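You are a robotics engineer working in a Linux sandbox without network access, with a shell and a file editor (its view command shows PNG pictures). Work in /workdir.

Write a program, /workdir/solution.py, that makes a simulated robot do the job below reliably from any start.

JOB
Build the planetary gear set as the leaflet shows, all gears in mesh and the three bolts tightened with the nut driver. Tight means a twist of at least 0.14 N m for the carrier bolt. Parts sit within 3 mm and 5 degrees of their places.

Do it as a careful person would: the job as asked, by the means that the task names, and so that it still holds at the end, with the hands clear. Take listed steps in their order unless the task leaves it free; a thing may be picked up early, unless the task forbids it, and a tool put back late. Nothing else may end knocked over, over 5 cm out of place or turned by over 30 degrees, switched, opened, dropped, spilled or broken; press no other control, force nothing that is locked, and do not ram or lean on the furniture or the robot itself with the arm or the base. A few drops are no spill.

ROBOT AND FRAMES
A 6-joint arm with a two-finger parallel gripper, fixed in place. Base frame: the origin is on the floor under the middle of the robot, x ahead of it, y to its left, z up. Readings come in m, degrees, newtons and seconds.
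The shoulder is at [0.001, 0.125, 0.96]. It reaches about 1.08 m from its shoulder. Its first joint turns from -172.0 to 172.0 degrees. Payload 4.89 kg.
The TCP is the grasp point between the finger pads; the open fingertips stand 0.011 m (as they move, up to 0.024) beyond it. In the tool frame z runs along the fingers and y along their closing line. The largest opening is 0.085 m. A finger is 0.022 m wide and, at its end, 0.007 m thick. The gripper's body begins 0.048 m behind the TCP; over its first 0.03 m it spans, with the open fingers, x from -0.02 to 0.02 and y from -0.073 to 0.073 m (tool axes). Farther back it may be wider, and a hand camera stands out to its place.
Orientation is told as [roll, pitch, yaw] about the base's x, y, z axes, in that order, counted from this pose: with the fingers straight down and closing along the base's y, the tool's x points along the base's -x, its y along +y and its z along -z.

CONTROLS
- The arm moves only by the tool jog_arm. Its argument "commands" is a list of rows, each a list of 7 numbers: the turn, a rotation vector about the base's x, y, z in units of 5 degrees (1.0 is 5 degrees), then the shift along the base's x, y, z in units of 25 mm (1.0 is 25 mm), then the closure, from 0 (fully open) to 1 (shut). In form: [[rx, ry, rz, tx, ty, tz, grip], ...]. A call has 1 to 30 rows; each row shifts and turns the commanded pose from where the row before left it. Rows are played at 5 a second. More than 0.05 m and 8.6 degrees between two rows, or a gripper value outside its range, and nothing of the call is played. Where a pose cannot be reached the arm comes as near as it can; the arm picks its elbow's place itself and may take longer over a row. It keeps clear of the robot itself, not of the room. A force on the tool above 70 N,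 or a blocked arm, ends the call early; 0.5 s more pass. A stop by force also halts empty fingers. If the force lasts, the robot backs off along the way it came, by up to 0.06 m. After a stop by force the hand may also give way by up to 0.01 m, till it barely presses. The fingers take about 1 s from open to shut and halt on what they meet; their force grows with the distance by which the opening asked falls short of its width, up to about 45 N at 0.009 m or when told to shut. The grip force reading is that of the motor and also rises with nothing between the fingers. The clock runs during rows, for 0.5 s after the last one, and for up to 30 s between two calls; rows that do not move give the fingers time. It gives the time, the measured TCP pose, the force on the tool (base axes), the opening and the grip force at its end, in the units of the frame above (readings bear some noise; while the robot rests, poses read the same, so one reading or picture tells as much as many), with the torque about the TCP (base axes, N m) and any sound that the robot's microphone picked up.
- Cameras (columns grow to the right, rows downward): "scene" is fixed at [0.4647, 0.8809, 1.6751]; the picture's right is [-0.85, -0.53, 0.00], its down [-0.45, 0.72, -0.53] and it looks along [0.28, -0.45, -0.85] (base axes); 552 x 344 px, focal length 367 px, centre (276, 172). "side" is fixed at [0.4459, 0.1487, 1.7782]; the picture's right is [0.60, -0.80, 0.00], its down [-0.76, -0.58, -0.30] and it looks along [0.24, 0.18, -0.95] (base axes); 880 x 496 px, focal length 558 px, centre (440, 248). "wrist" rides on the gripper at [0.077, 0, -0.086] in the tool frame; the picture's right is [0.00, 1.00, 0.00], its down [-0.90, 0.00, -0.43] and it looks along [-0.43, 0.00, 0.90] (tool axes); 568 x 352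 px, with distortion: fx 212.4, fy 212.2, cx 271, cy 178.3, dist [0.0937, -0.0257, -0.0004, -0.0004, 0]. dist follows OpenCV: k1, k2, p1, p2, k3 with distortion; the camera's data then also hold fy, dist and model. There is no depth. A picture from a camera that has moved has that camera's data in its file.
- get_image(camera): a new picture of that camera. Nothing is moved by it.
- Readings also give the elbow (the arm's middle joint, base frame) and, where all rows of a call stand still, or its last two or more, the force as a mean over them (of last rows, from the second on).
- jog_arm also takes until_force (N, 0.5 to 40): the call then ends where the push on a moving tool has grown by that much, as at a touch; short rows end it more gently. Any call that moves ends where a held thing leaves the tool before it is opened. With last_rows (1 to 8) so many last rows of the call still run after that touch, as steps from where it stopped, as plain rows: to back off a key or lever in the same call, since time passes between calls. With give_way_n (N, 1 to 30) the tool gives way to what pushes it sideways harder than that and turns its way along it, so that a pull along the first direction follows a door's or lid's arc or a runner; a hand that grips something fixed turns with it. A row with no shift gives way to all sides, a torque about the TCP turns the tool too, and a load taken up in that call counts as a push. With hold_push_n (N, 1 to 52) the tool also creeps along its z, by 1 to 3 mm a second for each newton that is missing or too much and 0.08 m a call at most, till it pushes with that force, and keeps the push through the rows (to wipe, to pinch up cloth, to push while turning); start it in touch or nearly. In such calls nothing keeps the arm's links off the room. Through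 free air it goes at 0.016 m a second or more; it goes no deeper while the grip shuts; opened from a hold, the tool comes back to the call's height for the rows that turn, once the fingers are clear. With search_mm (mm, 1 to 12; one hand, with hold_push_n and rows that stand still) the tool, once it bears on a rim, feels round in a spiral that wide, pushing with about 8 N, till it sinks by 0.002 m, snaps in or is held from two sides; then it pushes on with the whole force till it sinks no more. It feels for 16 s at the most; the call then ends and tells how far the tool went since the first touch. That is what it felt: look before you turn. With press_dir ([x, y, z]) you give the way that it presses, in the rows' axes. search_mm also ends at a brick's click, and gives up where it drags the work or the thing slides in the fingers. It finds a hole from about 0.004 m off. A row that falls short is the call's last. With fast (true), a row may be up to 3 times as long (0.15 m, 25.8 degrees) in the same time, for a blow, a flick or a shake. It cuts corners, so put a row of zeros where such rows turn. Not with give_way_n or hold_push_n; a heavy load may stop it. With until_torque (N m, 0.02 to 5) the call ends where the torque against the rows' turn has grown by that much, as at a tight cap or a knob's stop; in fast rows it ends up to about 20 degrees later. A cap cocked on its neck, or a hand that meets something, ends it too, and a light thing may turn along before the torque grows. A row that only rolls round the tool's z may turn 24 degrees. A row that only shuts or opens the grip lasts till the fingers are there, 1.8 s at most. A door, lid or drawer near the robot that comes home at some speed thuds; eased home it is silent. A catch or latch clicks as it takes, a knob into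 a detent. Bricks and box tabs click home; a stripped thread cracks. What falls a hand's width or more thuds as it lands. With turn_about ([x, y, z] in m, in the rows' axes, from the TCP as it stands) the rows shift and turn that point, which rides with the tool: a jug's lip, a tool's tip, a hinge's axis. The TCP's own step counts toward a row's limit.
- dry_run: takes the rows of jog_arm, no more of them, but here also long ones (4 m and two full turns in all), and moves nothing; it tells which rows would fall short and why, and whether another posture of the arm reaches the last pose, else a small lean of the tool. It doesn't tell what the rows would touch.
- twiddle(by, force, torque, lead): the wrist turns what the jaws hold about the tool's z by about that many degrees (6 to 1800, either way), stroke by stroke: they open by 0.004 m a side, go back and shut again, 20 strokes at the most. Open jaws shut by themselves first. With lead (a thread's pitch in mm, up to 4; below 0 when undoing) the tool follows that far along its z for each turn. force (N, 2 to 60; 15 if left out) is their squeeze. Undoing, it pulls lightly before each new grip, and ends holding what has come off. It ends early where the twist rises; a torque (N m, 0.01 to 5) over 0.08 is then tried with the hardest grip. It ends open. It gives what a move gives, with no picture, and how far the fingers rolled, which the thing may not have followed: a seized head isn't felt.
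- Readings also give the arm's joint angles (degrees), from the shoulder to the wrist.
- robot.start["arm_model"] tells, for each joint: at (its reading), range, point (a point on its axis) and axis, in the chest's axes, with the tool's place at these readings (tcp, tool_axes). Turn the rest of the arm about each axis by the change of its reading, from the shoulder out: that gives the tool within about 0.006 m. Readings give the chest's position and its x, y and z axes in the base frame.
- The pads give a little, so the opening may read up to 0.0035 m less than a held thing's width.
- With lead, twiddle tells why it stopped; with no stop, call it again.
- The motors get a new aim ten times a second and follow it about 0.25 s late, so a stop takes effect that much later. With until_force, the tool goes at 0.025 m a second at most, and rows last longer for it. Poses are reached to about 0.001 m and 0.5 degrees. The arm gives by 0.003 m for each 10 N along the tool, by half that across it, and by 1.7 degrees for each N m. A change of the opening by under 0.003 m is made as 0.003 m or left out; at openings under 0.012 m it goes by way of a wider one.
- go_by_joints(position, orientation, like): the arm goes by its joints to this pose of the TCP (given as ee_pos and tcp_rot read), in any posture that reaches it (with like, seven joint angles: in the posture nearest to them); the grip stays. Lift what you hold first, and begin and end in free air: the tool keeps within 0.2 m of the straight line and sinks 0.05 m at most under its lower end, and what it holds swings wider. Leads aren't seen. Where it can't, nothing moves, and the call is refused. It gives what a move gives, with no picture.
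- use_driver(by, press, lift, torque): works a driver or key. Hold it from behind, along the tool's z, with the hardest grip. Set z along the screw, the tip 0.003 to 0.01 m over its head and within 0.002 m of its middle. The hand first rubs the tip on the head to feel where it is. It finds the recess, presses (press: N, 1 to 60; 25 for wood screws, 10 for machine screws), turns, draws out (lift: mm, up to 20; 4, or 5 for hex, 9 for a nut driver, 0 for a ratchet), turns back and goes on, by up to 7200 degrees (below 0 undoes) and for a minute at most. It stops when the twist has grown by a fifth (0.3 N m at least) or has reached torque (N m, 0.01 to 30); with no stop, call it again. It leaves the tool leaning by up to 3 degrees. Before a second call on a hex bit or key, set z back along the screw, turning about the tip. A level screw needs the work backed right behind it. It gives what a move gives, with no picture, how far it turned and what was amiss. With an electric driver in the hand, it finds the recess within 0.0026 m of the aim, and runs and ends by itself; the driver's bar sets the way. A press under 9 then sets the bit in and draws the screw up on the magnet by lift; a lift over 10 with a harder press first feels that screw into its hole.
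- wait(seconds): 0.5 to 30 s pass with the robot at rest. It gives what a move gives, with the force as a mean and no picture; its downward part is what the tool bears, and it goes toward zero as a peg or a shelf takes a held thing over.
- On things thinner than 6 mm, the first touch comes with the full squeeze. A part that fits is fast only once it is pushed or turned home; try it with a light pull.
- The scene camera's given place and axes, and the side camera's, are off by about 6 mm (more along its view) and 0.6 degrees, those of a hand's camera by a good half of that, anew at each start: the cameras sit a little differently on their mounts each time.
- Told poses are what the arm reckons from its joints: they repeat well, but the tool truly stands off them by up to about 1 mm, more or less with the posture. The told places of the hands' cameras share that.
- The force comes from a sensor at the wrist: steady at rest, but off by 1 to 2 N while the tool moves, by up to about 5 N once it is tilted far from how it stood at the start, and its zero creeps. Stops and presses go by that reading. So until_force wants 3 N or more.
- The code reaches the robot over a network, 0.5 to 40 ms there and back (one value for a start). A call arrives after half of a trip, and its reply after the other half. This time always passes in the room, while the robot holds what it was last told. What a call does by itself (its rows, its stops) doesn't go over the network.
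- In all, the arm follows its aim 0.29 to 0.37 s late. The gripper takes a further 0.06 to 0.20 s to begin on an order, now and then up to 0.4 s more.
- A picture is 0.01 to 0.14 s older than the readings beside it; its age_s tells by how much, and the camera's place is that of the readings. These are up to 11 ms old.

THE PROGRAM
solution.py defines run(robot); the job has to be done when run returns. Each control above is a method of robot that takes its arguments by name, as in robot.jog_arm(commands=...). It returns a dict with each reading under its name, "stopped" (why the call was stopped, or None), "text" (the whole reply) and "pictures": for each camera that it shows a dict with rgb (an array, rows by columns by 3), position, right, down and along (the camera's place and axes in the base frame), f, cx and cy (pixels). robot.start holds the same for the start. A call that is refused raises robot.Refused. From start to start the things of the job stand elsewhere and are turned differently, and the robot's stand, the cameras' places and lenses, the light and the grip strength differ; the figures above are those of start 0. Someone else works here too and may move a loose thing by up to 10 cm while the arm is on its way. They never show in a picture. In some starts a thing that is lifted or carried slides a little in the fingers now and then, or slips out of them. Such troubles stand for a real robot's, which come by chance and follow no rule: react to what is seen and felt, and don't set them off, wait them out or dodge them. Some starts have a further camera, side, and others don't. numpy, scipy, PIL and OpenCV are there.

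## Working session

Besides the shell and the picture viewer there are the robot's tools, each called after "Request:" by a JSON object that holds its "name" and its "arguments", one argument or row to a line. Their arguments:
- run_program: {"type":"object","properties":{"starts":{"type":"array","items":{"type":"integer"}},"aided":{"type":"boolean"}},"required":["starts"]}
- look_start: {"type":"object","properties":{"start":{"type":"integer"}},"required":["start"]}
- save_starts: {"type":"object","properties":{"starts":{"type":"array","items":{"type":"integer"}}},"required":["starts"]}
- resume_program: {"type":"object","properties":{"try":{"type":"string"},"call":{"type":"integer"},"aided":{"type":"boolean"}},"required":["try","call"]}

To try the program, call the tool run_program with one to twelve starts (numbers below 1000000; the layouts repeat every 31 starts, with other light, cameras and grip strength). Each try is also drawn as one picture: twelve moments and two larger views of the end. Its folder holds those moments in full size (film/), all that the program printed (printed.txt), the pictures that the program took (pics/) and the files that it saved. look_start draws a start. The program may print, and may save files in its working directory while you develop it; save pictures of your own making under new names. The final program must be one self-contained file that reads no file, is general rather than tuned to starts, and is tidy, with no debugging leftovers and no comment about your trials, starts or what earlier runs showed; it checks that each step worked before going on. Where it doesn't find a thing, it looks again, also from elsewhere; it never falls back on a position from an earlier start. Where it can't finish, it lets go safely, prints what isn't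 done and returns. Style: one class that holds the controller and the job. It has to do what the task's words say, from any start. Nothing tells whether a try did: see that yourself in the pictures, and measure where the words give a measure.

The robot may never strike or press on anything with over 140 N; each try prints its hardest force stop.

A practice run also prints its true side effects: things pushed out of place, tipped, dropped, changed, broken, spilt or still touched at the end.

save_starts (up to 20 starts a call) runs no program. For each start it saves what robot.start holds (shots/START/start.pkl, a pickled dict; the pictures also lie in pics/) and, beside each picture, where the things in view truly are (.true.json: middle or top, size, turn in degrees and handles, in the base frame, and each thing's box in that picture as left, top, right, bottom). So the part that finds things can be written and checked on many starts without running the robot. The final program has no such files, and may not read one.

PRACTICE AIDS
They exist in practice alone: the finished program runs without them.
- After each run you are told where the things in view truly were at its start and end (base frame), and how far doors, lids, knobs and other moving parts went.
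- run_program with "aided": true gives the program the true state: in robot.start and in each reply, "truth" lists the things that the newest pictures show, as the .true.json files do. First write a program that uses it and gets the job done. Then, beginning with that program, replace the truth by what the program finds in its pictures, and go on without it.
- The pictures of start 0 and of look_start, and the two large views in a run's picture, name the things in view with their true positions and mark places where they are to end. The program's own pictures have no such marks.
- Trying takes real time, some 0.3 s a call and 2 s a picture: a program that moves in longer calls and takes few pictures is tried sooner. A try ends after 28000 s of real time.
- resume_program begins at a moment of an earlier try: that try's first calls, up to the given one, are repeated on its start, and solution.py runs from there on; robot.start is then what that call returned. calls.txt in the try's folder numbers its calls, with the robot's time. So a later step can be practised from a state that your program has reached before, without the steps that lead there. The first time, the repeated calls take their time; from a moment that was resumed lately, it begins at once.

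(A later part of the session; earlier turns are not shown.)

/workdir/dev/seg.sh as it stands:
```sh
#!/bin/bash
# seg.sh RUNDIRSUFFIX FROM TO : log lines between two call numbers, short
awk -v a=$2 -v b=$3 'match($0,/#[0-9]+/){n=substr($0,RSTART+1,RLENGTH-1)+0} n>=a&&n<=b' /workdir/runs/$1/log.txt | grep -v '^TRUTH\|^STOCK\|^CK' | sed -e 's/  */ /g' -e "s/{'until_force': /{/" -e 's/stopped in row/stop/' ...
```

```bash
cd /workdir && ls runs | tail -20; cat /tmp/extra.py; for s in 10 2 13; do echo == $s; cut -c1-190 runs/024_start$s/log.txt | grep -v STOCK | tail -32; done
```

```text
018_start3
019_start3
020_start3
021_start3
022_start3
023_start0
023_start1
023_start10
023_start13
023_start14
023_start19
023_start2
023_start21
023_start28
023_start4
023_start5
023_start7
024_start10
024_start13
024_start2

def main(d):
    d.calibrate(d.survey()); d.checkpoint()
    d.take(RING)
    def tr():
        d.check_grip([d.look()])
    tr(); a=d.aim.copy(); c=d.the(CARRIER).pose.origin
    d.travel(np.array([*c[:2],870,a[3]+60,0,0])); tr()
    d.read(d.robot.wait(seconds=8)); tr()
    d.travel(shifted(a,60*UP)); tr()
    d.travel(np.array([*c[:2],870,a[3]-60,0,0])); tr()
    d.travel(a); tr()
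    d.lower(a[2]-17,4); d.let_go(4); d.rise(50)
== 10
   #28 jog 21  t=67 [827.7 295.7 827.2] [-97.9  19.9   0. ] F [-0.2, -0.8, 0.5] M [0.11, -0.05, 0.03] op 85.3 0.0    
   #30 jog 13  t=71 [831.  314.9 807.4] [-37.9   0.2   0.1] F [-0.4, 0.0, 0.7] M [0.0, -0.07, 0.0] op 85.3 0.0    
   #32 jog 13  t=74 [817.2 310.  827.3] [ 22.3 -14.9  -0.1] F [1.2, 0.0, 0.2] M [0.01, 0.15, 0.01] op 85.3 0.0    
   #34 jog 13  t=78 [830.6 315.4 807.2] [82.4 -0.1 -0.1] F [0.4, -0.2, 0.5] M [0.03, 0.04, 0.01] op 85.3 0.0    
   #36 jog 13  t=81 [814.4 327.5 827.5] [142.3  20.    0. ] F [1.4, 0.4, 0.4] M [-0.03, 0.2, -0.06] op 85.3 0.1    
CALIBRATED [-0.89  0.56 -2.36  0.11 -0.2   0.04] 739.7325457341046
CK 37
   #38 jog 1  t=91 [814.4 327.5 827.5] [142.3  20.    0. ] F [1.0, 0.4, 0.2] M [-0.04, 0.14, -0.06] op 50.5 0.1    
   #39 jog 22  t=96 [770.7 198.3 817.9] [12.2  0.2 -0.1] F [-0.6, 0.6, 0.6] M [-0.09, -0.09, 0.01] op 50.5 0.0    
   #41 jog 6  t=98 [712.7 185.5 809.1] [12.2  0.2 -0.1] F [0.3, 0.3, 0.9] M [-0.04, 0.03, 0.01] op 50.5 0.1    
MEASURE #42 ring gear 0.76 [726.22 125.32 756.23] moved [1.29 0.37 0.41] lean 0.0 spin 3.5 TRUE d=[0.22 0.32 0.23] tilt 0 dyaw 3.5
PICK #42 ring gear fit cost 0.0 [709.57 185.25 764.4   15.53   0.     0.  ] 23.5
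   #43 jog 1  t=100 [712.7 185.5 809.1] [12.2  0.2 -0.1] F [0.3, 0.5, 0.9] M [-0.06, 0.04, 0.01] op 23.2 0.0    
   #44 jog 2  t=101 [710.2 185.2 808.5] [15.6  0.1 -0.1] F [-0.2, 0.6, 1.0] M [-0.08, -0.03, 0.0] op 23.2 0.0    
   #45 jog 15 {'until_force': 5.0} t=105 [709.8 185.7 764.1] [15.6  0.1  0. ] F [-0.3, 0.1, 1.4] M [-0.02, -0.03, 0.01] op 23.2 0.2    
   #46 jog 1  t=106 [710.  185.8 764.4] [15.9  0.1  0. ] F [0.2, 0.6, 3.4] M [-0.03, -0.05, 0.21] op 10.4 28.4    
   #47 jog 3  t=108 [709.5 185.7 778.7] [15.5 -0.1  0.2] F [-0.5, -0.4, -6.1] M [0.43, 0.01, 0.0] op 10.4 28.6    
GRIP #48 ring gear [  1.87 -62.2   25.88] change [0.95 0.   1.21] [-1.11 -0.19 -0.03] score 0.68 TRUE d=[ 0.33 -0.03  0.09] tilt 1 dyaw -1.3
   #49 jog 13  t=111 [830.1 315.9 869.5] [75.4  0.1  0.1] F [-0.3, 0.2, -5.8] M [0.08, 0.31, 0.01] op 10.4 28.3    
GRIP #50 ring gear [  2.77 -62.39  25.92] change [ 0.9  -0.2   0.04] [-0.05  0.16 -0.1 ] score 0.75 TRUE d=[ 0.07 -0.64 -0.03] tilt 1 dyaw -1.3
   #51 wai 0 {'seconds': 8} t=120 [830.2 315.7 869.6] [75.4  0.1  0.1] F [-0.5, 0.2, -5.8] M [0.09, 0.28, 0.01] op 10.4 28.6    
GRIP #52 ring gear [  2.68 -62.41  25.94] change [-0.09 -0.02  0.02] [-0.02 -0.05 -0.07] score 0.75 TRUE d=[0.22 0.23 0.05] tilt 1 dyaw -1.3
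   #53 jog 13  t=123 [709.3 185.5 839. ] [15.5 -0.3  0.1] F [-0.2, 0.5, -5.8] M [0.3, 0.06, -0.01] op 10.4 28.7    
GRIP #54 ring gear [  2.3  -62.21  26.95] change [-0.38  0.2   1.  ] [-0.93 -0.13 -0.32] score 0.70 TRUE d=[ 0.84  0.36 -1.58] tilt 1 dyaw -0.9
   #55 jog 13  t=127 [830.2 315.9 869.7] [-44.2  -0.3   0.2] F [-0.6, 0.5, -5.3] M [0.19, -0.36, -0.01] op 10.4 29.4    
GRIP #56 ring gear [  2.71 -62.87  26.4 ] change [ 0.41 -0.66 -0.54] [0.45 0.38 0.3 ] score 0.72 TRUE d=[ 0.17 -0.65 -0.45] tilt 2 dyaw -0.9
   #57 jog 13  t=130 [709.7 185.4 778.8] [15.7  0.2  0.1] F [-0.6, 0.1, -5.7] M [0.38, -0.02, 0.02] op 10.4 29.1    
GRIP #58 ring gear [  2.29 -62.01  26.61] change [-0.42  0.86  0.2 ] [-0.18 -0.76 -0.27] score 0.72 TRUE d=[ 0.19  0.53 -0.42] tilt 1 dyaw -0.7
   #59 jog 6 {'until_force': 4} t=132 [709.9 185.6 765.2] [15.5  0.1 -0.5] F [-0.4, 0.2, -3.8] M [0.14, -0.05, 0.01] op 10.4 29.3 stopped in row 6: FORCE   
   #60 jog 1  t=133 [709.5 185.  765.3] [15.5  0.1  0. ] F [-0.1, 0.5, 0.6] M [-0.06, -0.05, 0.01] op 13.9 0.1    
   #61 jog 5  t=135 [709.5 184.8 815.1] [15.5  0.1  0. ] F [0.1, 1.0, 0.2] M [-0.14, 0.02, 0.0] op 13.9 0.1    
END real 117s cpu 21s
== 2
   #26 jog 21  t=65 [664.3 234.3 825.1] [-97.6  19.9   0. ] F [1.5, 1.4, 1.0] M [-0.24, 0.21, 0.08] op 85.3 0.1    
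   #28 jog 13  t=68 [667.8 253.6 805.8] [-37.4  -0.1  -0.1] F [0.0, 0.0, 1.0] M [0.01, 0.0, 0.0] op 85.3 0.1    
   #30 jog 13  t=72 [653.9 248.7 825. ] [ 22.6 -15.   -0.1] F [1.0, 0.6, -0.1] M [-0.08, 0.13, 0.0] op 85.3 0.1    
   #32 jog 13  t=75 [668.9 253.6 805.1] [82.7  0.1  0. ] F [0.1, 0.3, 0.3] M [-0.04, 0.01, 0.01] op 85.3 0.1    
   #34 jog 13  t=79 [652.4 265.8 826.4] [142.6  20.1   0. ] F [-0.2, -0.2, -0.2] M [0.02, -0.03, 0.02] op 85.3 0.1    
CALIBRATED [ 1.57  3.23 -7.8  -0.1   0.35 -0.01] 740.1498971995446
CK 35
   #36 jog 1  t=88 [652.4 265.8 826.3] [142.6  20.    0. ] F [-0.1, 0.0, -0.5] M [-0.01, -0.03, 0.02] op 50.5 0.0    
   #37 jog 24  t=94 [850.9 -26.5 819.2] [ 0.2  0.  -0.2] F [-0.1, 0.2, -0.5] M [-0.01, 0.0, 0.01] op 50.5 0.0    
   #39 jog 7  t=96 [789.6 -26.  810.2] [ 0.2  0.  -0.2] F [0.4, 0.3, 0.3] M [-0.03, 0.06, 0.0] op 50.5 0.2    
MEASURE #40 ring gear 0.76 [790.22  35.78 756.65] moved [ 0.22 -0.12  0.95] lean 0.0 spin 0.9 TRUE d=[ 1.22 -0.22  0.65] tilt 0 dyaw 3.4
PICK #40 ring gear fit cost 0.1 [791.2  -26.41 764.82   0.91   0.     0.  ] 23.5
   #41 jog 1  t=98 [789.6 -25.9 810.2] [ 0.2  0.  -0.2] F [0.5, 0.2, 0.3] M [-0.02, 0.07, 0.0] op 23.2 0.0    
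   #42 jog 2  t=99 [791.3 -26.5 810.3] [ 0.7  0.  -0.2] F [0.3, 0.5, -0.1] M [-0.05, 0.05, 0.0] op 23.2 0.1    
   #43 jog 16 {'until_force': 5.0} t=103 [791.5 -26.5 765. ] [ 0.7  0.  -0.2] F [-0.1, -0.1, 0.5] M [0.02, -0.02, 0.01] op 23.2 0.1    
   #44 jog 1  t=104 [791.5 -26.8 764.9] [ 1.1  0.  -0.2] F [-0.1, -1.5, 0.5] M [-0.03, 0.0, -0.06] op 10.5 32.2    
   #45 jog 3  t=105 [791.2 -26.6 780.4] [ 0.8 -0.2 -0.4] F [-0.1, 0.3, -6.8] M [-0.42, -0.02, -0.02] op 10.5 32.1    
GRIP #46 ring gear [ 0.42 62.68 26.79] change [0.34 0.45 2.26] [ 2.08  0.26 -0.26] score 0.60 TRUE d=[ 1.01 -0.46 -0.34] tilt 2 dyaw 3.4
   #47 jog 16  t=109 [670.3 254.3 869.9] [60.8 -0.4  0. ] F [0.4, -0.1, -6.3] M [-0.17, -0.28, -0.01] op 10.5 31.5    
GRIP #48 ring gear [ 0.04 62.2  26.01] change [-0.39 -0.49 -0.78] [-0.75 -0.1  -0.11] score 0.61 TRUE d=[ 0.76 -0.13  0.39] tilt 1 dyaw 3.5
   #49 wai 0 {'seconds': 8} t=118 [670.6 254.3 870.1] [60.7  0.   0.4] F [0.2, 0.0, -6.4] M [-0.17, -0.32, -0.01] op 10.5 32.6    
GRIP #50 ring gear [-0.18 62.62 26.73] change [-0.21  0.43  0.71] [ 0.64 -0.08 -0.25] score 0.71 TRUE d=[ 0.58  0.4  -0.69] tilt 1 dyaw 3.6
   #51 jog 15  t=122 [791.2 -26.5 839.7] [ 1.   0.4 -0.1] F [0.2, 0.4, -6.8] M [-0.42, 0.01, 0.0] op 10.5 31.5    
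GRIP #52 ring gear [ 0.16 62.96 26.54] change [ 0.34  0.34 -0.19] [-0.14 -0.44  0.51] score 0.71 TRUE d=[ 0.76 -0.1   0.55] tilt 1 dyaw 3.4
   #53 jog 15  t=126 [670.2 254.1 869.4] [-58.6   0.3   0.1] F [0.2, -0.2, -6.2] M [-0.18, 0.34, 0.0] op 10.5 31.6    
GRIP #54 ring gear [ 0.63 62.22 28.03] change [ 0.47 -0.74  1.49] [1.33 0.14 0.03] score 0.67 TRUE d=[ 0.66 -0.38  1.96] tilt 2 dyaw -3.7
   #55 jog 16  t=130 [791.6 -26.3 780.7] [ 0.6 -0.2 -0.3] F [0.3, 0.2, -6.0] M [-0.39, 0.05, 0.01] op 10.5 32.0    
GRIP #56 ring gear [ 0.35 62.07 28.71] change [-0.29 -0.16  0.68] [ 0.63 -0.45  0.18] score 0.60 TRUE d=[ 0.45 -0.27  2.13] tilt 2 dyaw -3.7
   #57 jog 6 {'until_force': 4} t=131 [791.5 -26.7 769.4] [0.6 0.1 0.5] F [0.3, 0.8, -5.4] M [-0.34, 0.02, -0.01] op 10.5 31.4 stopped in row 6: FORCE   
   #58 jog 1  t=132 [791.5 -26.7 769.6] [ 0.6 -0.1  0. ] F [0.5, 0.5, -0.3] M [-0.05, 0.08, 0.0] op 13.9 0.0    
   #59 jog 5  t=134 [791.2 -26.4 820.1] [ 0.6 -0.1  0. ] F [0.6, 0.6, -1.0] M [-0.08, 0.09, -0.02] op 13.9 0.1    
END real 112s cpu 21s
== 13
   #32 jog 13  t=70 [838.6 155.4 825.3] [130.3  19.8   0.2] F [0.6, 0.5, 0.3] M [-0.05, 0.08, -0.07] op 85.3 0.0    
CALIBRATED [ 1.78 -1.86 -3.72  0.12 -0.26  0.08] 739.081031509427
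CK 33
   #34 jog 1  t=79 [838.6 155.3 825.3] [130.3  19.8   0.2] F [0.4, 0.4, 0.2] M [-0.05, 0.07, -0.06] op 50.3 0.1    
   #35 jog 24  t=85 [ 876.  -220.7  818.3] [-11.6  -0.2   0. ] F [-0.1, 0.6, 0.2] M [-0.09, -0.04, -0.01] op 50.3 0.1    
   #37 jog 7  t=87 [ 817.2 -208.6  809. ] [-12.1  -0.2   0. ] F [-0.2, 0.3, 0.3] M [-0.03, -0.05, -0.03] op 50.3 0.1    
MEASURE #38 ring gear 0.76 [ 833.29 -147.12  755.58] moved [ 3.73 -0.37  0.49] lean 0.0 spin 1.5 TRUE d=[ 0.29  0.88 -0.42] tilt 0 dyaw -3.5
   #39 jog 1  t=88 [ 817.2 -208.6  809. ] [-12.1  -0.1   0. ] F [-0.2, 0.2, 0.2] M [-0.01, -0.05, -0.04] op 50.3 0.1    
   #40 jog 9  t=91 [904.  -96.1 818.4] [-10.7   0.1  -0.2] F [-0.3, -0.2, 0.1] M [0.08, -0.08, -0.03] op 50.3 0.0    
   #42 jog 6  t=93 [844.8 -85.9 809. ] [-10.7   0.1  -0.2] F [-0.3, 0.0, -0.3] M [0.0, -0.05, -0.03] op 50.3 0.0    
MEASURE #43 ring gear 0.72 [ 833.11 -147.53  755.58] moved [-0.18 -0.41  0.  ] lean 0.0 spin 1.7 TRUE d=[ 0.11  0.47 -0.42] tilt 0 dyaw -3.3
PICK #43 ring gear fit cost 0.1 [844.28 -86.34 763.75 -10.35   0.     0.  ] 23.5
   #44 jog 1  t=94 [844.8 -85.9 809. ] [-10.7   0.1  -0.2] F [-0.1, 0.0, -0.2] M [0.0, -0.01, -0.02] op 23.1 0.1    
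   #45 jog 2  t=95 [844.8 -85.9 809. ] [-10.7   0.1  -0.2] F [0.2, 0.1, -0.2] M [-0.02, 0.04, -0.03] op 23.1 0.0    
   #46 jog 16 {'until_force': 5.0} t=99 [844.7 -86.2 763.8] [-10.7   0.1  -0.2] F [0.2, 0.3, 0.6] M [-0.04, 0.02, 0.0] op 23.1 0.1    
   #47 jog 1  t=100 [844.3 -86.1 763.9] [-10.5   0.1  -0.1] F [-1.5, 1.4, 0.6] M [-0.02, 0.0, -0.21] op 10.5 34.2    
   #48 jog 3  t=102 [844.7 -86.8 778.6] [-10.2   0.1   0.5] F [-0.1, 0.5, -6.1] M [0.33, -0.07, -0.04] op 10.5 34.4    
GRIP #49 ring gear [  0.37 -62.63  25.17] change [ 0.6  -0.45  0.24] [-0.23 -0.08  0.1 ] score 0.45 TRUE d=[-2.83  0.62 -0.62] tilt 1 dyaw 1.4
   #50 jog 14  t=105 [847.4 143.1 869.7] [49.5  0.2 -0.1] F [0.0, -0.1, -5.8] M [0.26, 0.3, -0.01] op 10.5 34.7    
GRIP #51 ring gear [ -0.89 -63.6   25.87] change [-1.27 -0.96  0.7 ] [-0.65 -0.99 -0.97] score 0.48 TRUE d=[-0.67 -2.   -0.57] tilt 1 dyaw 2.0
   #52 wai 0 {'seconds': 8} t=114 [847.2 143.1 869.6] [49.4  0.2 -0.1] F [0.0, 0.1, -5.8] M [0.23, 0.28, -0.01] op 10.5 34.6    
GRIP #53 ring gear [ -1.12 -63.59  26.74] change [-0.23  0.01  0.87] [-0.8   0.06 -0.2 ] score 0.40 TRUE d=[-0.61 -2.05 -1.54] tilt 1 dyaw 2.1
   #54 jog 13  t=117 [844.9 -86.4 838.1] [-10.3  -0.1  -0.2] F [-0.2, 0.5, -5.7] M [0.32, -0.09, -0.01] op 10.5 35.2    
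GRIP #55 ring gear [ -1.65 -63.67  26.68] change [-0.53 -0.08 -0.06] [ 0.02 -0.31 -0.41] score 0.39 TRUE d=[-2.34 -0.81 -1.87] tilt 1 dyaw 2.8
   #56 jog 12  t=120 [848.4 143.7 870.4] [-70.3  -0.2   0.2] F [-0.1, 0.1, -6.4] M [0.16, -0.39, -0.01] op 10.5 35.1    
GRIP #57 ring gear [ -3.14 -63.27  26.58] change [-1.49  0.4  -0.1 ] [ 0.15  0.87 -0.52] score 0.61 TRUE d=[-0.56 -0.63 -1.9 ] tilt 1 dyaw 3.3
   #58 jog 14  t=124 [844.5 -86.6 779.1] [-10.2   0.1   0.3] F [-0.1, 0.5, -5.7] M [0.31, -0.08, -0.02] op 10.5 34.9    
GRIP #59 ring gear [ -3.64 -62.19  26.61] change [-0.5   1.08  0.03] [-0.04 -0.22 -0.41] score 0.63 TRUE d=[ 0.77  0.16 -1.35] tilt 1 dyaw -3.7
   #60 jog 6 {'until_force': 4} t=126 [844.6 -86.2 763.8] [-10.3   0.1  -0.4] F [-0.2, -0.1, -2.2] M [-0.04, 0.01, -0.05] op 10.5 35.2    
   #61 jog 1  t=127 [844.9 -86.2 763.8] [-10.3   0.    0.3] F [0.6, 1.1, 2.5] M [-0.07, -0.06, -0.01] op 15.0 0.1    
   #62 jog 5  t=128 [844.1 -86.3 812.6] [-10.3   0.1   0.3] F [0.2, 0.6, -0.3] M [-0.05, 0.03, -0.03] op 15.3 0.0    
END real 113s cpu 19s
```

View /workdir/start0/pics/000_side.png

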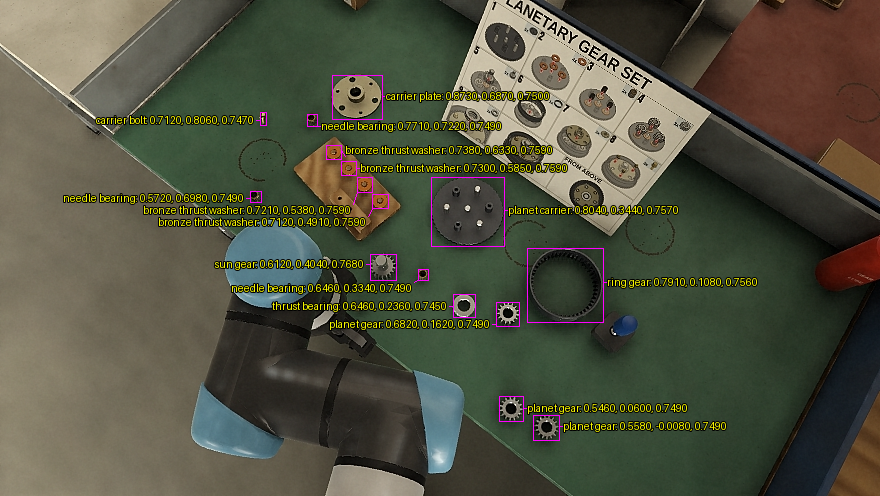

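```bash
cd /workdir && ls runs/023_start21 | grep -v '^ck\|^relief'; for s in 0 1 2 4 5 7 10 13 14 19 21 28; do echo == $s; grep TROUBLE runs/023_start$s/log.txt | cut -c9-170 | sed -e 's/RuntimeError//' -e "s/'//g"; done; cat runs/023_start21/printed.txt | tail -5
```

```text
calls.pkl
calls.txt
film
film.png
log.txt
mount.pkl
pics
printed.txt
sheet0.png
sheet1.png
sheet2.png
sheet3.png
solution.py
== 0
== 1
#27 (the carrier is not where it was seen) in [<lambda>, calibrate, calibrate]
#76 (the carrier is not where it was seen) in [<lambda>, calibrate, calibrate]
#519 ("the fingers cant get at the bolt") in [fit, take, approach, plan_grasp]
#557 (the fingers missed the bolt) in [fit, take, pick, pick]
== 2
#227 (the planet gear slipped out of the fingers) in [fit, take, pick, pick, rise, move, follow, play]
#302 (the ring gear slipped out of the fingers) in [fit, views_over, look_from, travel, follow, play]
#336 (the ring gear slipped out of the fingers) in [fit, views_over, look_from, travel, follow, play]
#374 (the ring gear slipped out of the fingers) in [fit, views_over, look_from, travel, follow, play]
#408 (the ring gear slipped out of the fingers) in [fit, views_over, look_from, travel, follow, play]
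#451 (the ring gear slipped out of the fingers) in [fit, views_over, look_from, travel, follow, play]
== 4
#17 (the carrier is not where it was seen) in [<lambda>, calibrate, calibrate]
#58 (the carrier is not where it was seen) in [<lambda>, calibrate, calibrate]
#97 (the carrier is not where it was seen) in [<lambda>, calibrate, calibrate]
#221 (the needle bearing is not where it was seen) in [fit, take, approach, measure, measure]
#330 ("the fingers cant get at the needle bearing") in [fit, take, approach, plan_grasp]
#365 ("the fingers cant get at the bolt") in [fit, take, approach, plan_grasp]
#501 (the carrier is not where it was seen) in [fit, views_over, measure, measure]
#504 (the ring gear slipped out of the fingers) in [<lambda>, recover, back_off, play]
== 5
== 7
#266 (the carrier is not where it was seen) in [fit, views_over, measure, measure]
#269 (the ring gear slipped out of the fingers) in [<lambda>, recover, back_off, play]
#299 (the ring gear is not where it was seen) in [fit, take, approach, measure, measure]
#326 ("the fingers cant get at the ring gear") in [fit, take, approach, plan_grasp]
#357 (the ring gear is not where it was seen) in [fit, take, approach, measure, measure]
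== 10
#360 (the ring gear slipped out of the fingers) in [fit, insert, move, follow, play]
#387 (the ring gear is not where it was seen) in [fit, take, approach, measure, measure]
#423 (the fingers met something beside the ring gear) in [fit, take, pick, pick]
#448 (no loose ring gear is in sight) in [fit, take, choose]
#474 (the arm was stopped on its way) in [fit, take, approach, look_from, travel, follow]
== 13
#271 (the ring gear slipped out of the fingers) in [fit, views_over, look_from, travel, follow, play]
#295 (no loose ring gear is in sight) in [fit, take, choose]
#318 (no loose ring gear is in sight) in [fit, take, choose]
#338 (no loose ring gear is in sight) in [fit, take, choose]
#363 (no loose ring gear is in sight) in [fit, take, choose]
== 14
#137 (the fingers missed the needle bearing) in [fit, take, pick, pick]
#270 (the sun gear slipped out of the fingers) in [fit, take, put_down, set_down, travel, follow, play]
#344 (the carrier is not where it was seen) in [fit, views_over, measure, measure]
#347 (the ring gear slipped out of the fingers) in [<lambda>, recover, back_off, play]
#371 ("the fingers cant get at the ring gear") in [fit, take, approach, plan_grasp]
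#395 (no loose ring gear is in sight) in [fit, take, choose]
#417 (no loose ring gear is in sight) in [fit, take, choose]
== 19
#227 (the planet gear is not where it was seen) in [fit, take, approach, measure, measure]
#251 (the carrier is not in sight) in [fit, the]
#267 (the planet gear slipped out of the fingers) in [<lambda>, recover, survey, travel, follow, play]
#317 (the sun gear slipped out of the fingers) in [fit, views_over, look_from, travel, follow, play]
#436 ("the ring gear doesnt go into its seat") in [fit, insert]
#439 (the ring gear slipped out of the fingers) in [<lambda>, recover, back_off, play]
#455 (no loose ring gear is in sight) in [fit, take, choose]
#475 (no loose ring gear is in sight) in [fit, take, choose]
== 21
#164 (the fingers missed the needle bearing) in [fit, take, pick, pick]
#696 ("the nut driver doesnt go into its seat") in [<lambda>, stand_driver, insert]
#787 ("the nut driver doesnt go into its seat") in [<lambda>, stand_driver, insert]
#869 ("the nut driver doesnt go into its seat") in [<lambda>, stand_driver, insert]
#950 ("the nut driver doesnt go into its seat") in [<lambda>, stand_driver, insert]
#954 (the nut driver slipped out of the fingers) in [<lambda>, recover, survey, travel, follow, play]
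== 28
#164 ("the fingers cant get at the needle bearing") in [fit, take, approach, plan_grasp]
#252 (the planet gear slipped out of the fingers) in [fit, views_over, look_from, travel, follow, play]
#357 (the carrier is not where it was seen) in [fit, views_over, measure, measure]
#360 (the ring gear slipped out of the fingers) in [<lambda>, recover, back_off, play]
#384 (no loose ring gear is in sight) in [fit, take, choose]
#408 ("the fingers cant get at the ring gear") in [fit, take, approach, plan_grasp]
#434 ("the fingers cant get at the ring gear") in [fit, take, approach, plan_grasp]
Stopped because the nut driver slipped out of the fingers. Not done: put the nut driver back; fit a thrust bearing.
```

```bash
cd /workdir && dev/seg.sh 023_start2 218 229; grep -A1 "TROUBLE #227" runs/023_start2/log.txt | tail -1 | cut -c1-900;  echo; dev/seg.sh 023_start14 262 272;  grep -A1 "TROUBLE #270" runs/023_start14/log.txt | tail -1 | cut -c1-900; echo; dev/seg.sh 023_start19 310 319; grep -A1 "TROUBLE #317" runs/023_start19/log.txt | tail -1 | cut -c1-900; echo; dev/seg.sh 023_start28 245 254; grep -A1 "TROUBLE #252" runs/023_start28/log.txt | tail -1 | cut -c1-900
```

```text
 #218 1 [636.7 230.2 822.2] [-25.2 0. 0.1] F [0.0, -0.2, -0.9] M [0.04, -0.01, -0.01] op 53.6 0.0 
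 #219 12 [856.3 269.2 821.6] [12. -0.1 0. ] F [-0.4, 0.6, -0.2] M [-0.08, -0.05, -0.01] op 53.6 0.1 
 #221 6 [866.8 220.1 812.3] [12. -0.1 0. ] F [0.0, 0.7, 0.0] M [-0.07, 0.0, 0.01] op 53.6 0.0 
MEASURE #222 planet gear 0.84 [866.67 219.93 749.97] moved [-0.28 -0.63 -0.15] lean 0.0 spin -11.0 TRUE d=[ 0.67 -0.07 0.97] tilt 0 dyaw -0.0
PICK #222 planet gear fit cost 0.0 [866.67 219.93 766.96 12.99 0. 0. ] 53.5
 #223 1 [866.8 220.2 812.4] [12. -0.1 0. ] F [0.2, 0.7, 0.1] M [-0.09, 0.03, 0.01] op 53.6 0.0 
 #224 2 [866.8 220.2 812.4] [13. -0.1 0. ] F [0.0, 0.2, 0.2] M [-0.02, 0.0, 0.01] op 53.6 0.1 
 #225 16 {5.0} [867.1 220.5 767.6] [13. -0.1 0. ] F [0.0, 0.2, -0.1] M [-0.03, -0.01, 0.02] op 53.6 0.0 
 #226 1 [867.1 220.4 767.8] [13. -0.1 0. ] F [-0.1, 0.3, -0.2] M [-0.02, 0.0, 0.02] op 41.5 31.6 
 #227 3 [867. 220.5 782.7] [13. -0.1 0. ] F [0.0, 0.5, -0.8] M [-0.06, 0.0, -0.01] op 20.1 1.4 stop 3: the held thing left the tool 
TROUBLE #227 RuntimeError('the planet gear slipped out of the fingers') in ['fit', 'take', 'pick', 'pick', 'rise', 'move', 'follow', 'play']
TRUTH [('t carrier', [670, 254, 757], 0), ('st washer', [707, 236, 751], 0), ('st washer', [637, 231, 751], 0), ('st washer', [666, 295, 751], 0), ('st washer', [670, 254, 751], 0), ('e bearing', [636, 230, 761], 0), ('anet gear', [667, 295, 761], 0), ('e bearing', [707, 236, 761], 0), ('anet gear', [865, 220, 749], 0), ('e bearing', [667, 295, 761], 0), ('anet gear', [636, 231, 761], 0), ('sun gear', [828, 333, 768], 0), ('ring gear', [789, 36, 756], 0), ('ier plate', [830, 549, 750], 0), ('t bearing', [626, 21, 745], 0), ('rier bolt', [535, 395, 747], 90)]

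 #263 6 [523.5 798.2 844.4] [60. -7.9 0. ] F [-0.3, 0.2, -0.5] M [-0.06, -0.06, -0.02] op 50.8 0.1 
MEASURE #264 sun gear 0.77 [524.84 799.33 767.76] moved [ 0.74 -0.24 -0.6 ] lean 0.0 spin 5.5 TRUE d=[-0.16 -0.67 -0.24] tilt 0 dyaw 0.5
PICK #264 sun gear move cost 208.6 [524.08 797.66 798.8 65.52 -8. 0. ] 34.4
 #265 1 [523.5 798.2 844.4] [60. -7.9 0. ] F [-0.3, 0.2, -0.1] M [-0.06, -0.05, -0.02] op 34.7 0.0 
 #266 2 [524.6 798. 844.3] [65.7 -7.9 0. ] F [0.4, 0.5, -0.3] M [-0.08, 0.05, -0.01] op 34.7 0.0 
 #267 16 {5.0} [524.7 798.1 797.7] [65.7 -7.9 0. ] F [-0.4, 0.1, 0.2] M [-0.03, -0.04, -0.03] op 34.7 0.0 
 #268 1 [524.7 798.1 797.8] [65.7 -7.9 0. ] F [-0.7, 0.6, 0.5] M [-0.11, 0.02, -0.02] op 22.0 31.0 
 #269 3 [524.5 798.1 812.4] [65.7 -7.8 0. ] F [0.4, -0.6, -2.9] M [0.06, 0.06, -0.03] op 22.0 30.3 
 #270 16 [570.7 724.5 861.7] [66.6 -7.9 0.2] F [0.6, 0.5, 0.0] M [-0.07, 0.09, -0.04] op 0.0 24.8 stop 5: the held thing left the tool 
TROUBLE #270 RuntimeError('the sun gear slipped out of the fingers') in ['fit', 'take', 'put_down', 'set_down', 'travel', 'follow', 'play']
TRUTH [('t carrier', [673, 384, 757], 0), ('st washer', [651, 348, 751], 0), ('st washer', [653, 420, 751], 0), ('st washer', [714, 382, 751], 0), ('st washer', [673, 383, 751], 0), ('e bearing', [714, 383, 761], 0), ('anet gear', [653, 420, 761], 0), ('e bearing', [651, 348, 761], 0), ('anet gear', [714, 383, 761], 0), ('e bearing', [653, 420, 761], 0), ('anet gear', [652, 349, 761], 0), ('sun gear', [518, 804, 768], 0), ('ring gear', [699, 175, 756], 0), ('ier plate', [729, 725, 750], 0), ('t bearing', [550, 232, 745], 0), ('rier bolt', [510, 573, 746], 76)]

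 #310 6 [871.1 358.5 844.4] [24. 0.1 -0.1] F [0.8, 0.6, 0.7] M [-0.09, 0.12, -0.02] op 50.4 0.0 
MEASURE #311 sun gear 0.90 [871.38 358.76 767.82] moved [0.35 0.19 0.28] lean 0.0 spin -7.4 TRUE d=[-0.62 -0.24 -0.18] tilt 0 dyaw -0.4
PICK #311 sun gear fit cost 0.1 [871.38 358.76 799.56 28.6 0. 0. ] 34.4
 #312 1 [871. 358.6 844.5] [24. 0.1 -0.1] F [0.8, 0.7, 0.5] M [-0.11, 0.12, -0.01] op 34.3 0.0 
 #313 2 [871.8 359. 844.6] [28.8 0.1 -0.1] F [-0.1, -0.2, 1.1] M [0.03, -0.02, 0.01] op 34.3 0.1 
 #314 15 {5.0} [871.6 358.8 799.1] [28.7 0.1 -0.1] F [0.0, 0.4, 0.7] M [-0.06, -0.01, 0.01] op 34.3 0.1 
 #315 1 [871.6 358.8 799.3] [28.7 0.1 -0.1] F [0.0, -0.4, 0.8] M [0.0, -0.02, 0.0] op 22.1 36.8 
 #316 3 [871.4 358.7 814.6] [28.7 0.1 -0.1] F [0.6, -0.1, -3.1] M [0.01, 0.07, -0.01] op 22.1 37.0 
 #317 12 [772.7 351.3 863.4] [25.6 0.1 -0.2] F [0.7, 0.0, -0.2] M [0.0, 0.11, 0.01] op 0.0 29.5 stop 6: the held thing left the tool 
TROUBLE #317 RuntimeError('the sun gear slipped out of the fingers') in ['fit', 'views_over', 'look_from', 'travel', 'follow', 'play']
TRUTH [('t carrier', [582, 319, 757], 0), ('st washer', [621, 308, 751], 0), ('st washer', [553, 290, 751], 0), ('st washer', [571, 359, 751], 0), ('st washer', [582, 318, 751], 0), ('e bearing', [621, 308, 761], 0), ('anet gear', [553, 289, 761], 0), ('e bearing', [571, 359, 761], 0), ('anet gear', [622, 309, 761], 180), ('e bearing', [553, 290, 761], 0), ('anet gear', [571, 359, 761], 0), ('sun gear', [859, 370, 768], 0), ('ring gear', [762, 131, 756], 0), ('ier plate', [841, 590, 750], 0), ('t bearing', [589, 57, 745], 0), ('rier bolt', [535, 576, 747], 90)]

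 #245 6 [584. 55.3 810.3] [12. 0. 0.1] F [0.6, 0.0, 0.5] M [-0.01, 0.07, 0.02] op 53.6 0.0 
MEASURE #246 planet gear 0.78 [583.71 54.79 748.42] moved [-0.33 -0.48 0.24] lean 0.0 spin 4.0 TRUE d=[-0.29 -0.21 -0.58] tilt 0 dyaw -0.0
PICK #246 planet gear fit cost 0.0 [583.71 54.79 765.41 3.96 0. 0. ] 53.5
 #247 1 [584.1 55.3 810.3] [12. 0. 0.1] F [0.5, -0.1, 0.6] M [0.0, 0.05, 0.02] op 53.6 0.0 
 #248 3 [584. 55.4 810.3] [4.1 0. 0.1] F [0.5, 0.4, 0.7] M [-0.05, 0.06, 0.0] op 53.6 0.0 
 #249 15 {5.0} [583.9 55.1 764.8] [4.1 0. 0.1] F [-0.1, 0.1, 0.6] M [-0.02, -0.04, 0.02] op 53.6 0.1 
 #250 1 [583.9 55.1 764.8] [4.1 0. 0. ] F [0.0, 0.1, 0.6] M [-0.05, -0.03, 0.02] op 41.6 35.0 
 #251 3 [583.8 55.3 780.2] [4.1 0. 0.1] F [0.1, 0.4, -1.1] M [-0.08, 0.0, 0.01] op 41.6 34.6 
 #252 15 [619.1 188. 827.9] [10.8 0.1 0.1] F [-0.2, -0.1, 0.6] M [-0.01, -0.06, 0.01] op 0.0 26.8 stop 7: the held thing left the tool 
TROUBLE #252 RuntimeError('the planet gear slipped out of the fingers') in ['fit', 'views_over', 'look_from', 'travel', 'follow', 'play']
TRUTH [('t carrier', [642, 323, 757], 0), ('st washer', [635, 282, 751], 0), ('st washer', [610, 349, 751], 0), ('st washer', [680, 337, 751], 0), ('st washer', [641, 323, 751], 0), ('e bearing', [610, 349, 761], 0), ('anet gear', [680, 337, 761], 0), ('e bearing', [680, 337, 761], 0), ('anet gear', [511, 390, 749], 0), ('e bearing', [635, 282, 761], 0), ('anet gear', [604, 114, 749], 0), ('sun gear', [481, 606, 768], 0), ('ring gear', [738, 137, 756], 0), ('ier plate', [749, 529, 750], 0), ('t bearing', [543, -20, 745], 0), ('rier bolt', [523, 623, 753], 180)]
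```

```bash
cd /workdir && grep -n "nut driver\|stand" runs/023_start21/log.txt | grep -v '^[0-9]*:TRUTH\|STOCK' | cut -c1-200 | head -24; dev/seg.sh 023_start21 640 662
```

```text
533:MEASURE #524 nut driver 0.67 [556.35  24.68 794.03] moved [0.02 0.04 1.42] lean 0.0 spin 0.0 
534:PICK #524 nut driver fit cost 0.1 [556.35  24.68 830.76  -0.     0.     0.  ] 42
542:GRIP #533 nut driver [ 0.77 -0.31 92.17] change [0. 0. 0.] [0. 0. 0.] score 0.32 
588:GRIP #570 nut driver [ 0.77 -0.31 92.17] change [0. 0. 0.] [0. 0. 0.] score 0.25 
629:GRIP #603 nut driver [ 0.77 -0.31 92.17] change [0. 0. 0.] [0. 0. 0.] score 0.20 
676:GRIP #641 nut driver [ 0.77 -0.31 93.37] change [0. 0. 0.] [0. 0. 0.] score 0.15 
677:MEASURE #641 driver's stand 0.60 [555.98  24.91 753.03] moved [2.38 0.59 0.03] lean 0.0 spin 6.8 
733:TROUBLE #696 RuntimeError("the nut driver doesn't go into its seat") in ['<lambda>', 'stand_driver', 'insert']
753:GRIP #729 nut driver [ 0.77 -0.31 93.37] change [0. 0. 0.] [0. 0. 0.] score 0.10 
754:MEASURE #729 driver's stand 0.56 [554.86  23.32 753.03] moved [-0.24 -0.32  0.53] lean 0.0 spin 6.4 
813:TROUBLE #787 RuntimeError("the nut driver doesn't go into its seat") in ['<lambda>', 'stand_driver', 'insert']
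829:GRIP #814 nut driver [ 0.77 -0.31 93.37] change [0. 0. 0.] [0. 0. 0.] score 0.11 
830:MEASURE #814 driver's stand 0.56 [553.16  22.21 753.03] moved [-0.    0.74  0.71] lean 0.0 spin 7.4 
886:TROUBLE #869 RuntimeError("the nut driver doesn't go into its seat") in ['<lambda>', 'stand_driver', 'insert']
904:GRIP #899 nut driver [ 0.77 -0.31 93.37] change [0. 0. 0.] [0. 0. 0.] score 0.16 
905:MEASURE #899 driver's stand 0.47 [551.72  21.54 753.03] moved [-0.59 -0.27  0.72] lean 0.0 spin 7.3 
957:TROUBLE #950 RuntimeError("the nut driver doesn't go into its seat") in ['<lambda>', 'stand_driver', 'insert']
962:TROUBLE #954 RuntimeError('the nut driver slipped out of the fingers') in ['<lambda>', 'recover', 'survey', 'travel', 'follow', 'play']
 #640 7 [554.4 24.2 887.8] [-0.1 -0.3 0.1] F [0.5, -0.4, -0.2] M [0.06, 0.05, -0.01] op 28.8 44.6 
GRIP #641 nut driver [ 0.77 -0.31 93.37] change [0. 0. 0.] [0. 0. 0.] score 0.15 
MEASURE #641 driver's stand 0.60 [555.98 24.91 753.03] moved [2.38 0.59 0.03] lean 0.0 spin 6.8 
 #642 3 [556.5 25.6 857.8] [-0.1 -0.3 0. ] F [0.4, -0.9, -0.2] M [-0.01, 0.04, -0.01] op 28.8 44.6 
 #643 9 {8} [556.6 25.4 843. ] [-0.1 -0.2 0.1] F [-0.1, -0.5, 1.8] M [0.1, 0.11, -0.03] op 28.8 44.5 stop 8: FORCE 
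 #644 4 {15} [556.6 25.4 843. ] [-0.1 -0.3 0.1] F [0.2, -0.4, 0.8] M [0.11, 0.05, -0.03] op 28.8 44.8 stop 4: FORCE 
 #645 2 [556.7 25.3 858.4] [-0.1 -0.3 0.1] F [0.1, -0.3, -1.0] M [0.05, 0.02, -0.04] op 28.8 44.5 
 #646 2 [557.7 24.9 857.6] [-0.1 -0.3 0.1] F [0.3, -0.2, -0.3] M [0.01, 0.06, -0.04] op 28.8 45.0 
 #647 9 {8} [557.6 24.7 843.1] [-0.1 -0.3 0.1] F [0.0, -0.3, 1.9] M [0.06, 0.11, -0.02] op 28.8 44.7 stop 8: FORCE 
 #648 4 {15} [557.6 24.7 843.1] [-0.1 -0.3 0.1] F [-0.2, 0.0, 1.4] M [0.02, 0.09, -0.02] op 28.8 44.7 stop 4: FORCE 
 #649 2 [557.7 25. 857.7] [-0.1 -0.3 0.1] F [0.3, -0.3, -1.4] M [0.07, 0.07, -0.04] op 28.8 44.9 
 #650 2 [557.1 25.6 857.4] [-0.1 -0.4 0. ] F [0.7, -0.8, -1.6] M [-0.06, 0.04, -0.04] op 28.8 44.4 
 #651 2 [556. 26. 857.9] [-0.1 -0.3 0. ] F [1.2, -0.9, -0.9] M [0.04, 0.05, -0.01] op 28.8 44.9 
 #652 9 {8} [556.1 25.5 843. ] [-0.1 -0.3 0.1] F [0.3, -0.1, 0.7] M [0.04, 0.09, 0.0] op 28.8 44.7 stop 8: FORCE 
 #653 4 {15} [556.1 25.5 843. ] [-0.1 -0.3 0.1] F [0.1, -0.5, 1.7] M [0.12, 0.11, -0.01] op 28.8 45.2 stop 4: FORCE 
 #654 2 [556.2 25.5 858.1] [-0.1 -0.3 0.1] F [0.3, -0.5, -0.9] M [0.07, 0.04, -0.04] op 28.8 45.0 
 #655 2 [555.4 25.2 858.1] [-0.1 -0.5 0.3] F [1.8, 0.3, -0.3] M [0.22, -0.07, -0.01] op 28.8 44.3 
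 #656 2 [555.4 25.2 858.1] [-0.1 -0.5 0.3] F [1.8, 0.7, -0.3] M [0.19, -0.06, -0.02] op 28.8 45.1 
 #657 2 [555.4 25.2 858.1] [-0.1 -0.5 0.3] F [1.5, 0.5, -0.5] M [0.22, -0.09, -0.01] op 28.8 44.5 
 #658 9 {8} [555.7 25.6 843.1] [-0.1 -0.3 0.1] F [0.1, -0.4, 1.4] M [0.1, 0.07, -0.01] op 28.8 45.5 stop 8: FORCE 
 #659 4 {15} [555.7 25.5 843.1] [-0.1 -0.3 0.1] F [0.2, -0.4, 1.6] M [0.09, 0.06, -0.02] op 28.8 44.3 stop 4: FORCE 
 #660 2 [555.6 25.4 857.6] [-0.1 -0.3 0.1] F [0.0, -0.3, -1.0] M [0.05, 0.01, -0.03] op 28.8 45.1 
 #661 2 [556.5 24. 857.4] [-0.1 -0.1 0.4] F [-0.9, 1.9, -0.4] M [0.15, 0.15, -0.04] op 28.8 44.4 
 #662 9 {8} [556.7 23.4 842.9] [-0.1 -0.3 0.1] F [-0.1, -0.4, 0.8] M [0.09, 0.0, -0.02] op 28.8 44.6 stop 8: FORCE 
```

```bash
cd /workdir && dev/seg.sh 023_start19 222 268 | grep -v '^ #2[3-4][0-9]\|^ #25[2-9]' ; grep "STOCK" runs/023_start19/log.txt | cut -c1-900 | sed -n 3,4p;  grep -A1 "TROUBLE #227\|TROUBLE #267" runs/023_start19/log.txt | grep TRUTH | cut -c1-900
```

```text
SITS #222 planet gear True 0.78 gap 0.9 clarity 0.311
CONFIRM #222 planet gear 9 TRUE d=[-0.18 -0.07 -0.18] tilt 0 dyaw 0.5 real 370s
 #223 1 [553. 289. 822.4] [-14.5 0.1 0. ] F [0.9, -0.2, -0.3] M [0.01, 0.12, -0.01] op 53.6 0.0 
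 #224 13 [774.2 388.9 820.7] [23.9 0. 0. ] F [0.3, -1.0, -0.2] M [0.14, 0.03, 0.01] op 53.6 0.1 
 #226 7 [719. 364.9 810.8] [23.9 0. 0. ] F [0.3, 0.0, 0.3] M [-0.02, 0.05, -0.01] op 53.6 0.0 
TROUBLE #227 RuntimeError('the planet gear is not where it was seen') in ['fit', 'take', 'approach', 'measure', 'measure']
MEASURE #246 planet gear 0.78 [738.2 287.37 748.82] moved [ 0.24 -0.1 0.25] lean 0.0 spin -4.4 TRUE d=[ 0.2 -0.63 -0.18] tilt 0 dyaw -0.4
PICK #246 planet gear fit cost 0.3 [738.2 287.37 765.81 7.61 0. 0. ] 53.5
 #250 1 [738.3 287.2 766.6] [7.7 0.2 0. ] F [0.8, 0.0, 0.8] M [-0.02, 0.12, 0.01] op 41.5 36.9 
 #251 3 [737.8 287.2 781. ] [7.7 0.2 0. ] F [0.5, 0.2, -1.4] M [-0.04, 0.07, -0.02] op 41.5 35.9 
TROUBLE #251 RuntimeError('the carrier is not in sight') in ['fit', 'the']
 #261 19 [557.7 52.4 969.7] [6. 9.9 0.2] F [1.2, -0.1, -1.5] M [0.0, 0.18, -0.01] op 41.5 35.8 
 #263 16 [794.4 291.2 969.6] [21.4 -0.2 0.2] F [0.6, 0.3, -0.4] M [-0.06, 0.07, 0.01] op 41.5 35.6 
 #265 21 [ 544.1 -120.4 969.9] [-14. 9.8 0. ] F [1.1, -0.8, -0.8] M [0.09, 0.16, -0.01] op 41.5 36.3 
ODD #267 {'heard': 'thud'}
 #267 17 [616.1 -62.3 969.5] [-8.6 7.9 -0.1] F [0.2, 0.0, -0.3] M [-0.02, 0.03, -0.02] op 2.9 1.3 stop 6: the held thing left the tool 
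TROUBLE #267 RuntimeError('the planet gear slipped out of the fingers') in ['<lambda>', 'recover', 'survey', 'travel', 'follow', 'play']
STOCK #241 5 views; wooden block 0.82 [653 562 754] L0; carrier plate 0.86 [840 590 750] L0; ring gear 0.78 [761 130 756] L0; nut driver 0.64 [871 -41 795] L0; driver's stand 0.44 [869 -40 754] L0; thrust bearing 0.92 [588  56 745] L0; sun gear 0.87 [871 359 767] L0; planet gear 0.81 [738 287 749] L0; bolt 0.60 [534 577 747] L85; bolt 0.57 [563 495 748] L85; bolt 0.54 [694 310 747] L82; bolt 0.31 [1057  527  745] L93
STOCK #285 7 views; wooden block 0.83 [652 561 754] L0; carrier plate 0.84 [840 589 750] L0; ring gear 0.79 [761 130 755] L0; carrier 0.71 [581 318 758] L0; nut driver 0.79 [871 -40 794] L0; driver's stand 0.47 [869 -41 754] L0; thrust bearing 0.94 [588  56 745] L0; sun gear 0.88 [871 359 768] L0; planet gear 0.79 [629 -97 749] L0; bolt 0.62 [535 576 748] L84; bolt 0.58 [694 310 747] L87; bolt 0.52 [563 495 748] L85; bolt 0.33 [1162  191  747] L89
TRUTH [('t carrier', [582, 319, 757], 0), ('st washer', [622, 308, 751], 0), ('st washer', [553, 290, 751], 0), ('st washer', [571, 359, 751], 0), ('st washer', [582, 318, 751], 0), ('e bearing', [621, 308, 761], 0), ('anet gear', [553, 289, 761], 0), ('e bearing', [571, 359, 761], 0), ('anet gear', [738, 288, 749], 0), ('e bearing', [553, 290, 761], 0), ('anet gear', [571, 359, 761], 0), ('sun gear', [872, 359, 768], 0), ('ring gear', [762, 131, 756], 0), ('ier plate', [841, 590, 750], 0), ('t bearing', [589, 57, 745], 0), ('rier bolt', [535, 576, 747], 90)]
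TRUTH []
```

```bash
cd /workdir && grep "STROKE" runs/023_start21/log.txt | cut -c1-40 | tr '\n' ';'; echo; dev/seg.sh 023_start21 524 537; dev/seg.sh 023_start21 600 608;  dev/seg.sh 023_start21 630 640
```

```text
STROKE #538 False level 11.0 [566.8  417;STROKE #541 False level 3.4 [566.8  417.;STROKE #544 False level 9.2 [566.8  417.;STROKE #547 False level 1.9 [566.8  417.;STROKE #550 False level 7.6 [566.8  417.;STROKE #553 False level 0.1 [566.8  417.;STROKE #556 False level 2.7 [566.8  417.;STROKE #565 True level -0.5 [566.8  417.;STROKE #575 False level 10.7 [565.21 343;STROKE #578 False level 13.4 [565.21 343;STROKE #581 False level 12.7 [566.51 343;STROKE #584 False level 4.7 [565.86 344.;STROKE #587 False level 12.6 [565.86 344;STROKE #590 False level 10.4 [564.56 344;STROKE #598 True level 2.9 [563.91 343.7;STROKE #608 False level 13.4 [628.49 378;STROKE #611 False level 12.3 [628.49 378;STROKE #614 False level 8.2 [628.49 378.;STROKE #617 False level 14.0 [628.49 378;STROKE #620 False level 6.4 [629.79 378.;STROKE #623 False level 13.7 [629.79 378;STROKE #626 False level 12.0 [629.14 379;STROKE #636 True level 10.7 [627.84 379.;
MEASURE #524 nut driver 0.67 [556.35 24.68 794.03] moved [0.02 0.04 1.42] lean 0.0 spin 0.0 
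PICK #524 nut driver fit cost 0.1 [556.35 24.68 830.76 -0. 0. 0. ] 42
 #525 1 [556.5 24.8 874.4] [-0.3 -0.2 0.2] F [0.5, -0.1, 0.5] M [0.02, 0.05, -0.01] op 42.4 0.1 
 #526 2 [556.5 24.8 874.4] [-0.3 -0.2 0.2] F [0.3, -0.2, 0.4] M [0.05, 0.03, 0.01] op 42.4 0.1 
 #527 15 {5.0} [556.8 25. 831.5] [-0.3 -0.2 0.2] F [0.5, 0.3, 0.8] M [-0.02, 0.08, -0.03] op 42.4 0.1 
 #528 1 [556.8 25. 831.7] [-0.3 -0.2 0.2] F [0.5, 0.4, 1.1] M [-0.01, 0.09, -0.02] op 29.6 44.4 
 #529 3 [556.8 25.1 846.2] [-0.3 -0.2 0.2] F [0.3, -0.1, -0.9] M [0.04, 0.04, -0.03] op 29.6 44.8 
 #530 19 [621.1 445. 918. ] [26.9 -0.2 0.2] F [0.1, -0.1, -0.6] M [0.05, 0.02, -0.03] op 29.6 44.6 
 #532 6 [567.5 417.9 909. ] [26.9 -0.2 0.2] F [0.6, -0.1, 0.0] M [0.04, 0.07, -0.01] op 29.6 44.6 
GRIP #533 nut driver [ 0.77 -0.31 92.17] change [0. 0. 0.] [0. 0. 0.] score 0.32 
MEASURE #533 carrier 0.52 [587.58 380.88 757.03] moved [0.32 0.23 0. ] lean 0.0 spin 59.7 TRUE d=[ 0.58 -0.12 0.03] tilt 0 dyaw 1.7
 #534 2 [566.7 417.4 891.7] [26.9 -0.2 0.2] F [0.7, 0.0, -0.4] M [0.03, 0.08, -0.04] op 29.6 44.7 
 #535 7 {4} [566.7 417.4 876.9] [26.9 -0.2 0.2] F [0.3, 0.3, 0.5] M [0.01, 0.0, -0.03] op 29.6 44.7 stop 7: FORCE 
 #536 2 [566.8 417.3 880.9] [26.9 -0.2 0.2] F [0.4, -0.2, -1.3] M [0.07, 0.05, -0.02] op 29.6 44.7 
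 #537 17 [566.7 417. 881.1] [-170.3 -0.2 0. ] F [0.4, -0.1, -0.8] M [0.04, 0.06, -0.04] op 29.6 44.6 
 #600 17 [681.7 409.6 918.5] [29.1 -0.1 0.2] F [-0.1, -0.5, -0.1] M [0.07, -0.03, -0.03] op 28.8 44.2 
 #602 7 [629.6 380.7 908.7] [29.6 -0.1 0.2] F [0.4, -0.3, -0.5] M [0.06, 0.05, -0.03] op 28.8 44.8 
GRIP #603 nut driver [ 0.77 -0.31 92.17] change [0. 0. 0.] [0. 0. 0.] score 0.20 
MEASURE #603 carrier 0.51 [586.51 379.93 757.03] moved [ 0.08 -0.1 0. ] lean 0.0 spin 58.4 TRUE d=[ 0.51 -0.07 0.03] tilt 0 dyaw -0.6
 #604 2 [628.4 378.6 892.2] [29.6 -0.1 0.2] F [0.3, -0.3, 0.0] M [0.08, 0.04, -0.03] op 28.8 44.3 
 #605 7 {4} [628.6 379.3 878.9] [29.6 -0.3 0.3] F [1.5, 0.6, -0.1] M [0.19, 0.0, 0.0] op 28.8 44.6 stop 7: FORCE 
 #606 2 [628.4 379. 882.4] [29.6 -0.1 0.2] F [0.3, 0.0, -0.8] M [0.03, 0.05, -0.02] op 28.8 44.2 
 #607 17 [628.1 378.8 882.1] [-175.5 0. -0.1] F [0.3, -0.2, -0.3] M [0.05, 0.05, 0.0] op 28.8 44.9 
 #608 30 {'hold_push_n': 12.0, 'until_torque': 0.1} [628.3 379.4 878.3] [-115.6 -0.1 -0.2] F [-2.5, 0.1, 10.4] M [0.07, 0.26, -0.02] op 28.8 44.9 
STROKE #608 False level 13.4 [628.49 378.78 864.9 ] real 2095s
 #630 3 {6} [628.5 380. 875.6] [60. -0.4 0. ] F [0.7, 0.3, 0.7] M [0.02, 0.03, -0.02] op 28.8 45.0 stop 3: FORCE 
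 #631 3 [628.5 379.9 875.6] [56.9 -0.4 0. ] F [0.7, -0.2, 0.4] M [0.03, 0.09, -0.05] op 28.8 44.5 
 #632 3 [628.5 380. 875.6] [53.7 -0.4 0. ] F [0.4, -0.3, 0.2] M [0.06, 0.04, -0.02] op 28.8 44.6 
 #633 3 [628.6 379.9 875.6] [51. -0.4 0. ] F [0.5, 0.0, 0.4] M [0.01, 0.07, 0.15] op 28.8 45.1 
 #634 3 [628.6 379.9 875.6] [48. -0.4 0. ] F [0.0, -0.4, 0.2] M [0.04, -0.03, 0.17] op 28.8 44.4 
 #635 3 [628.6 379.9 875.6] [45.1 -0.4 0. ] F [0.6, -0.3, 0.3] M [0.03, 0.08, 0.23] op 28.8 44.5 
 #636 2 [628.6 379.9 875.6] [47.9 -0.4 0. ] F [0.2, -0.2, 0.6] M [0.05, 0.03, -0.04] op 28.8 45.0 
STROKE #636 True level 10.7 [627.84 379.91 864.9 ] real 2607s
 #637 3 [628.5 379.9 900.5] [47.9 -0.4 0. ] F [0.0, -0.4, -1.0] M [0.1, -0.02, -0.02] op 28.8 44.8 
 #638 16 [614.2 23.1 897.9] [-0.1 -0.3 0.1] F [0.4, 0.1, -0.2] M [-0.01, 0.06, -0.01] op 28.8 44.9 
 #640 7 [554.4 24.2 887.8] [-0.1 -0.3 0.1] F [0.5, -0.4, -0.2] M [0.06, 0.05, -0.01] op 28.8 44.6 
```

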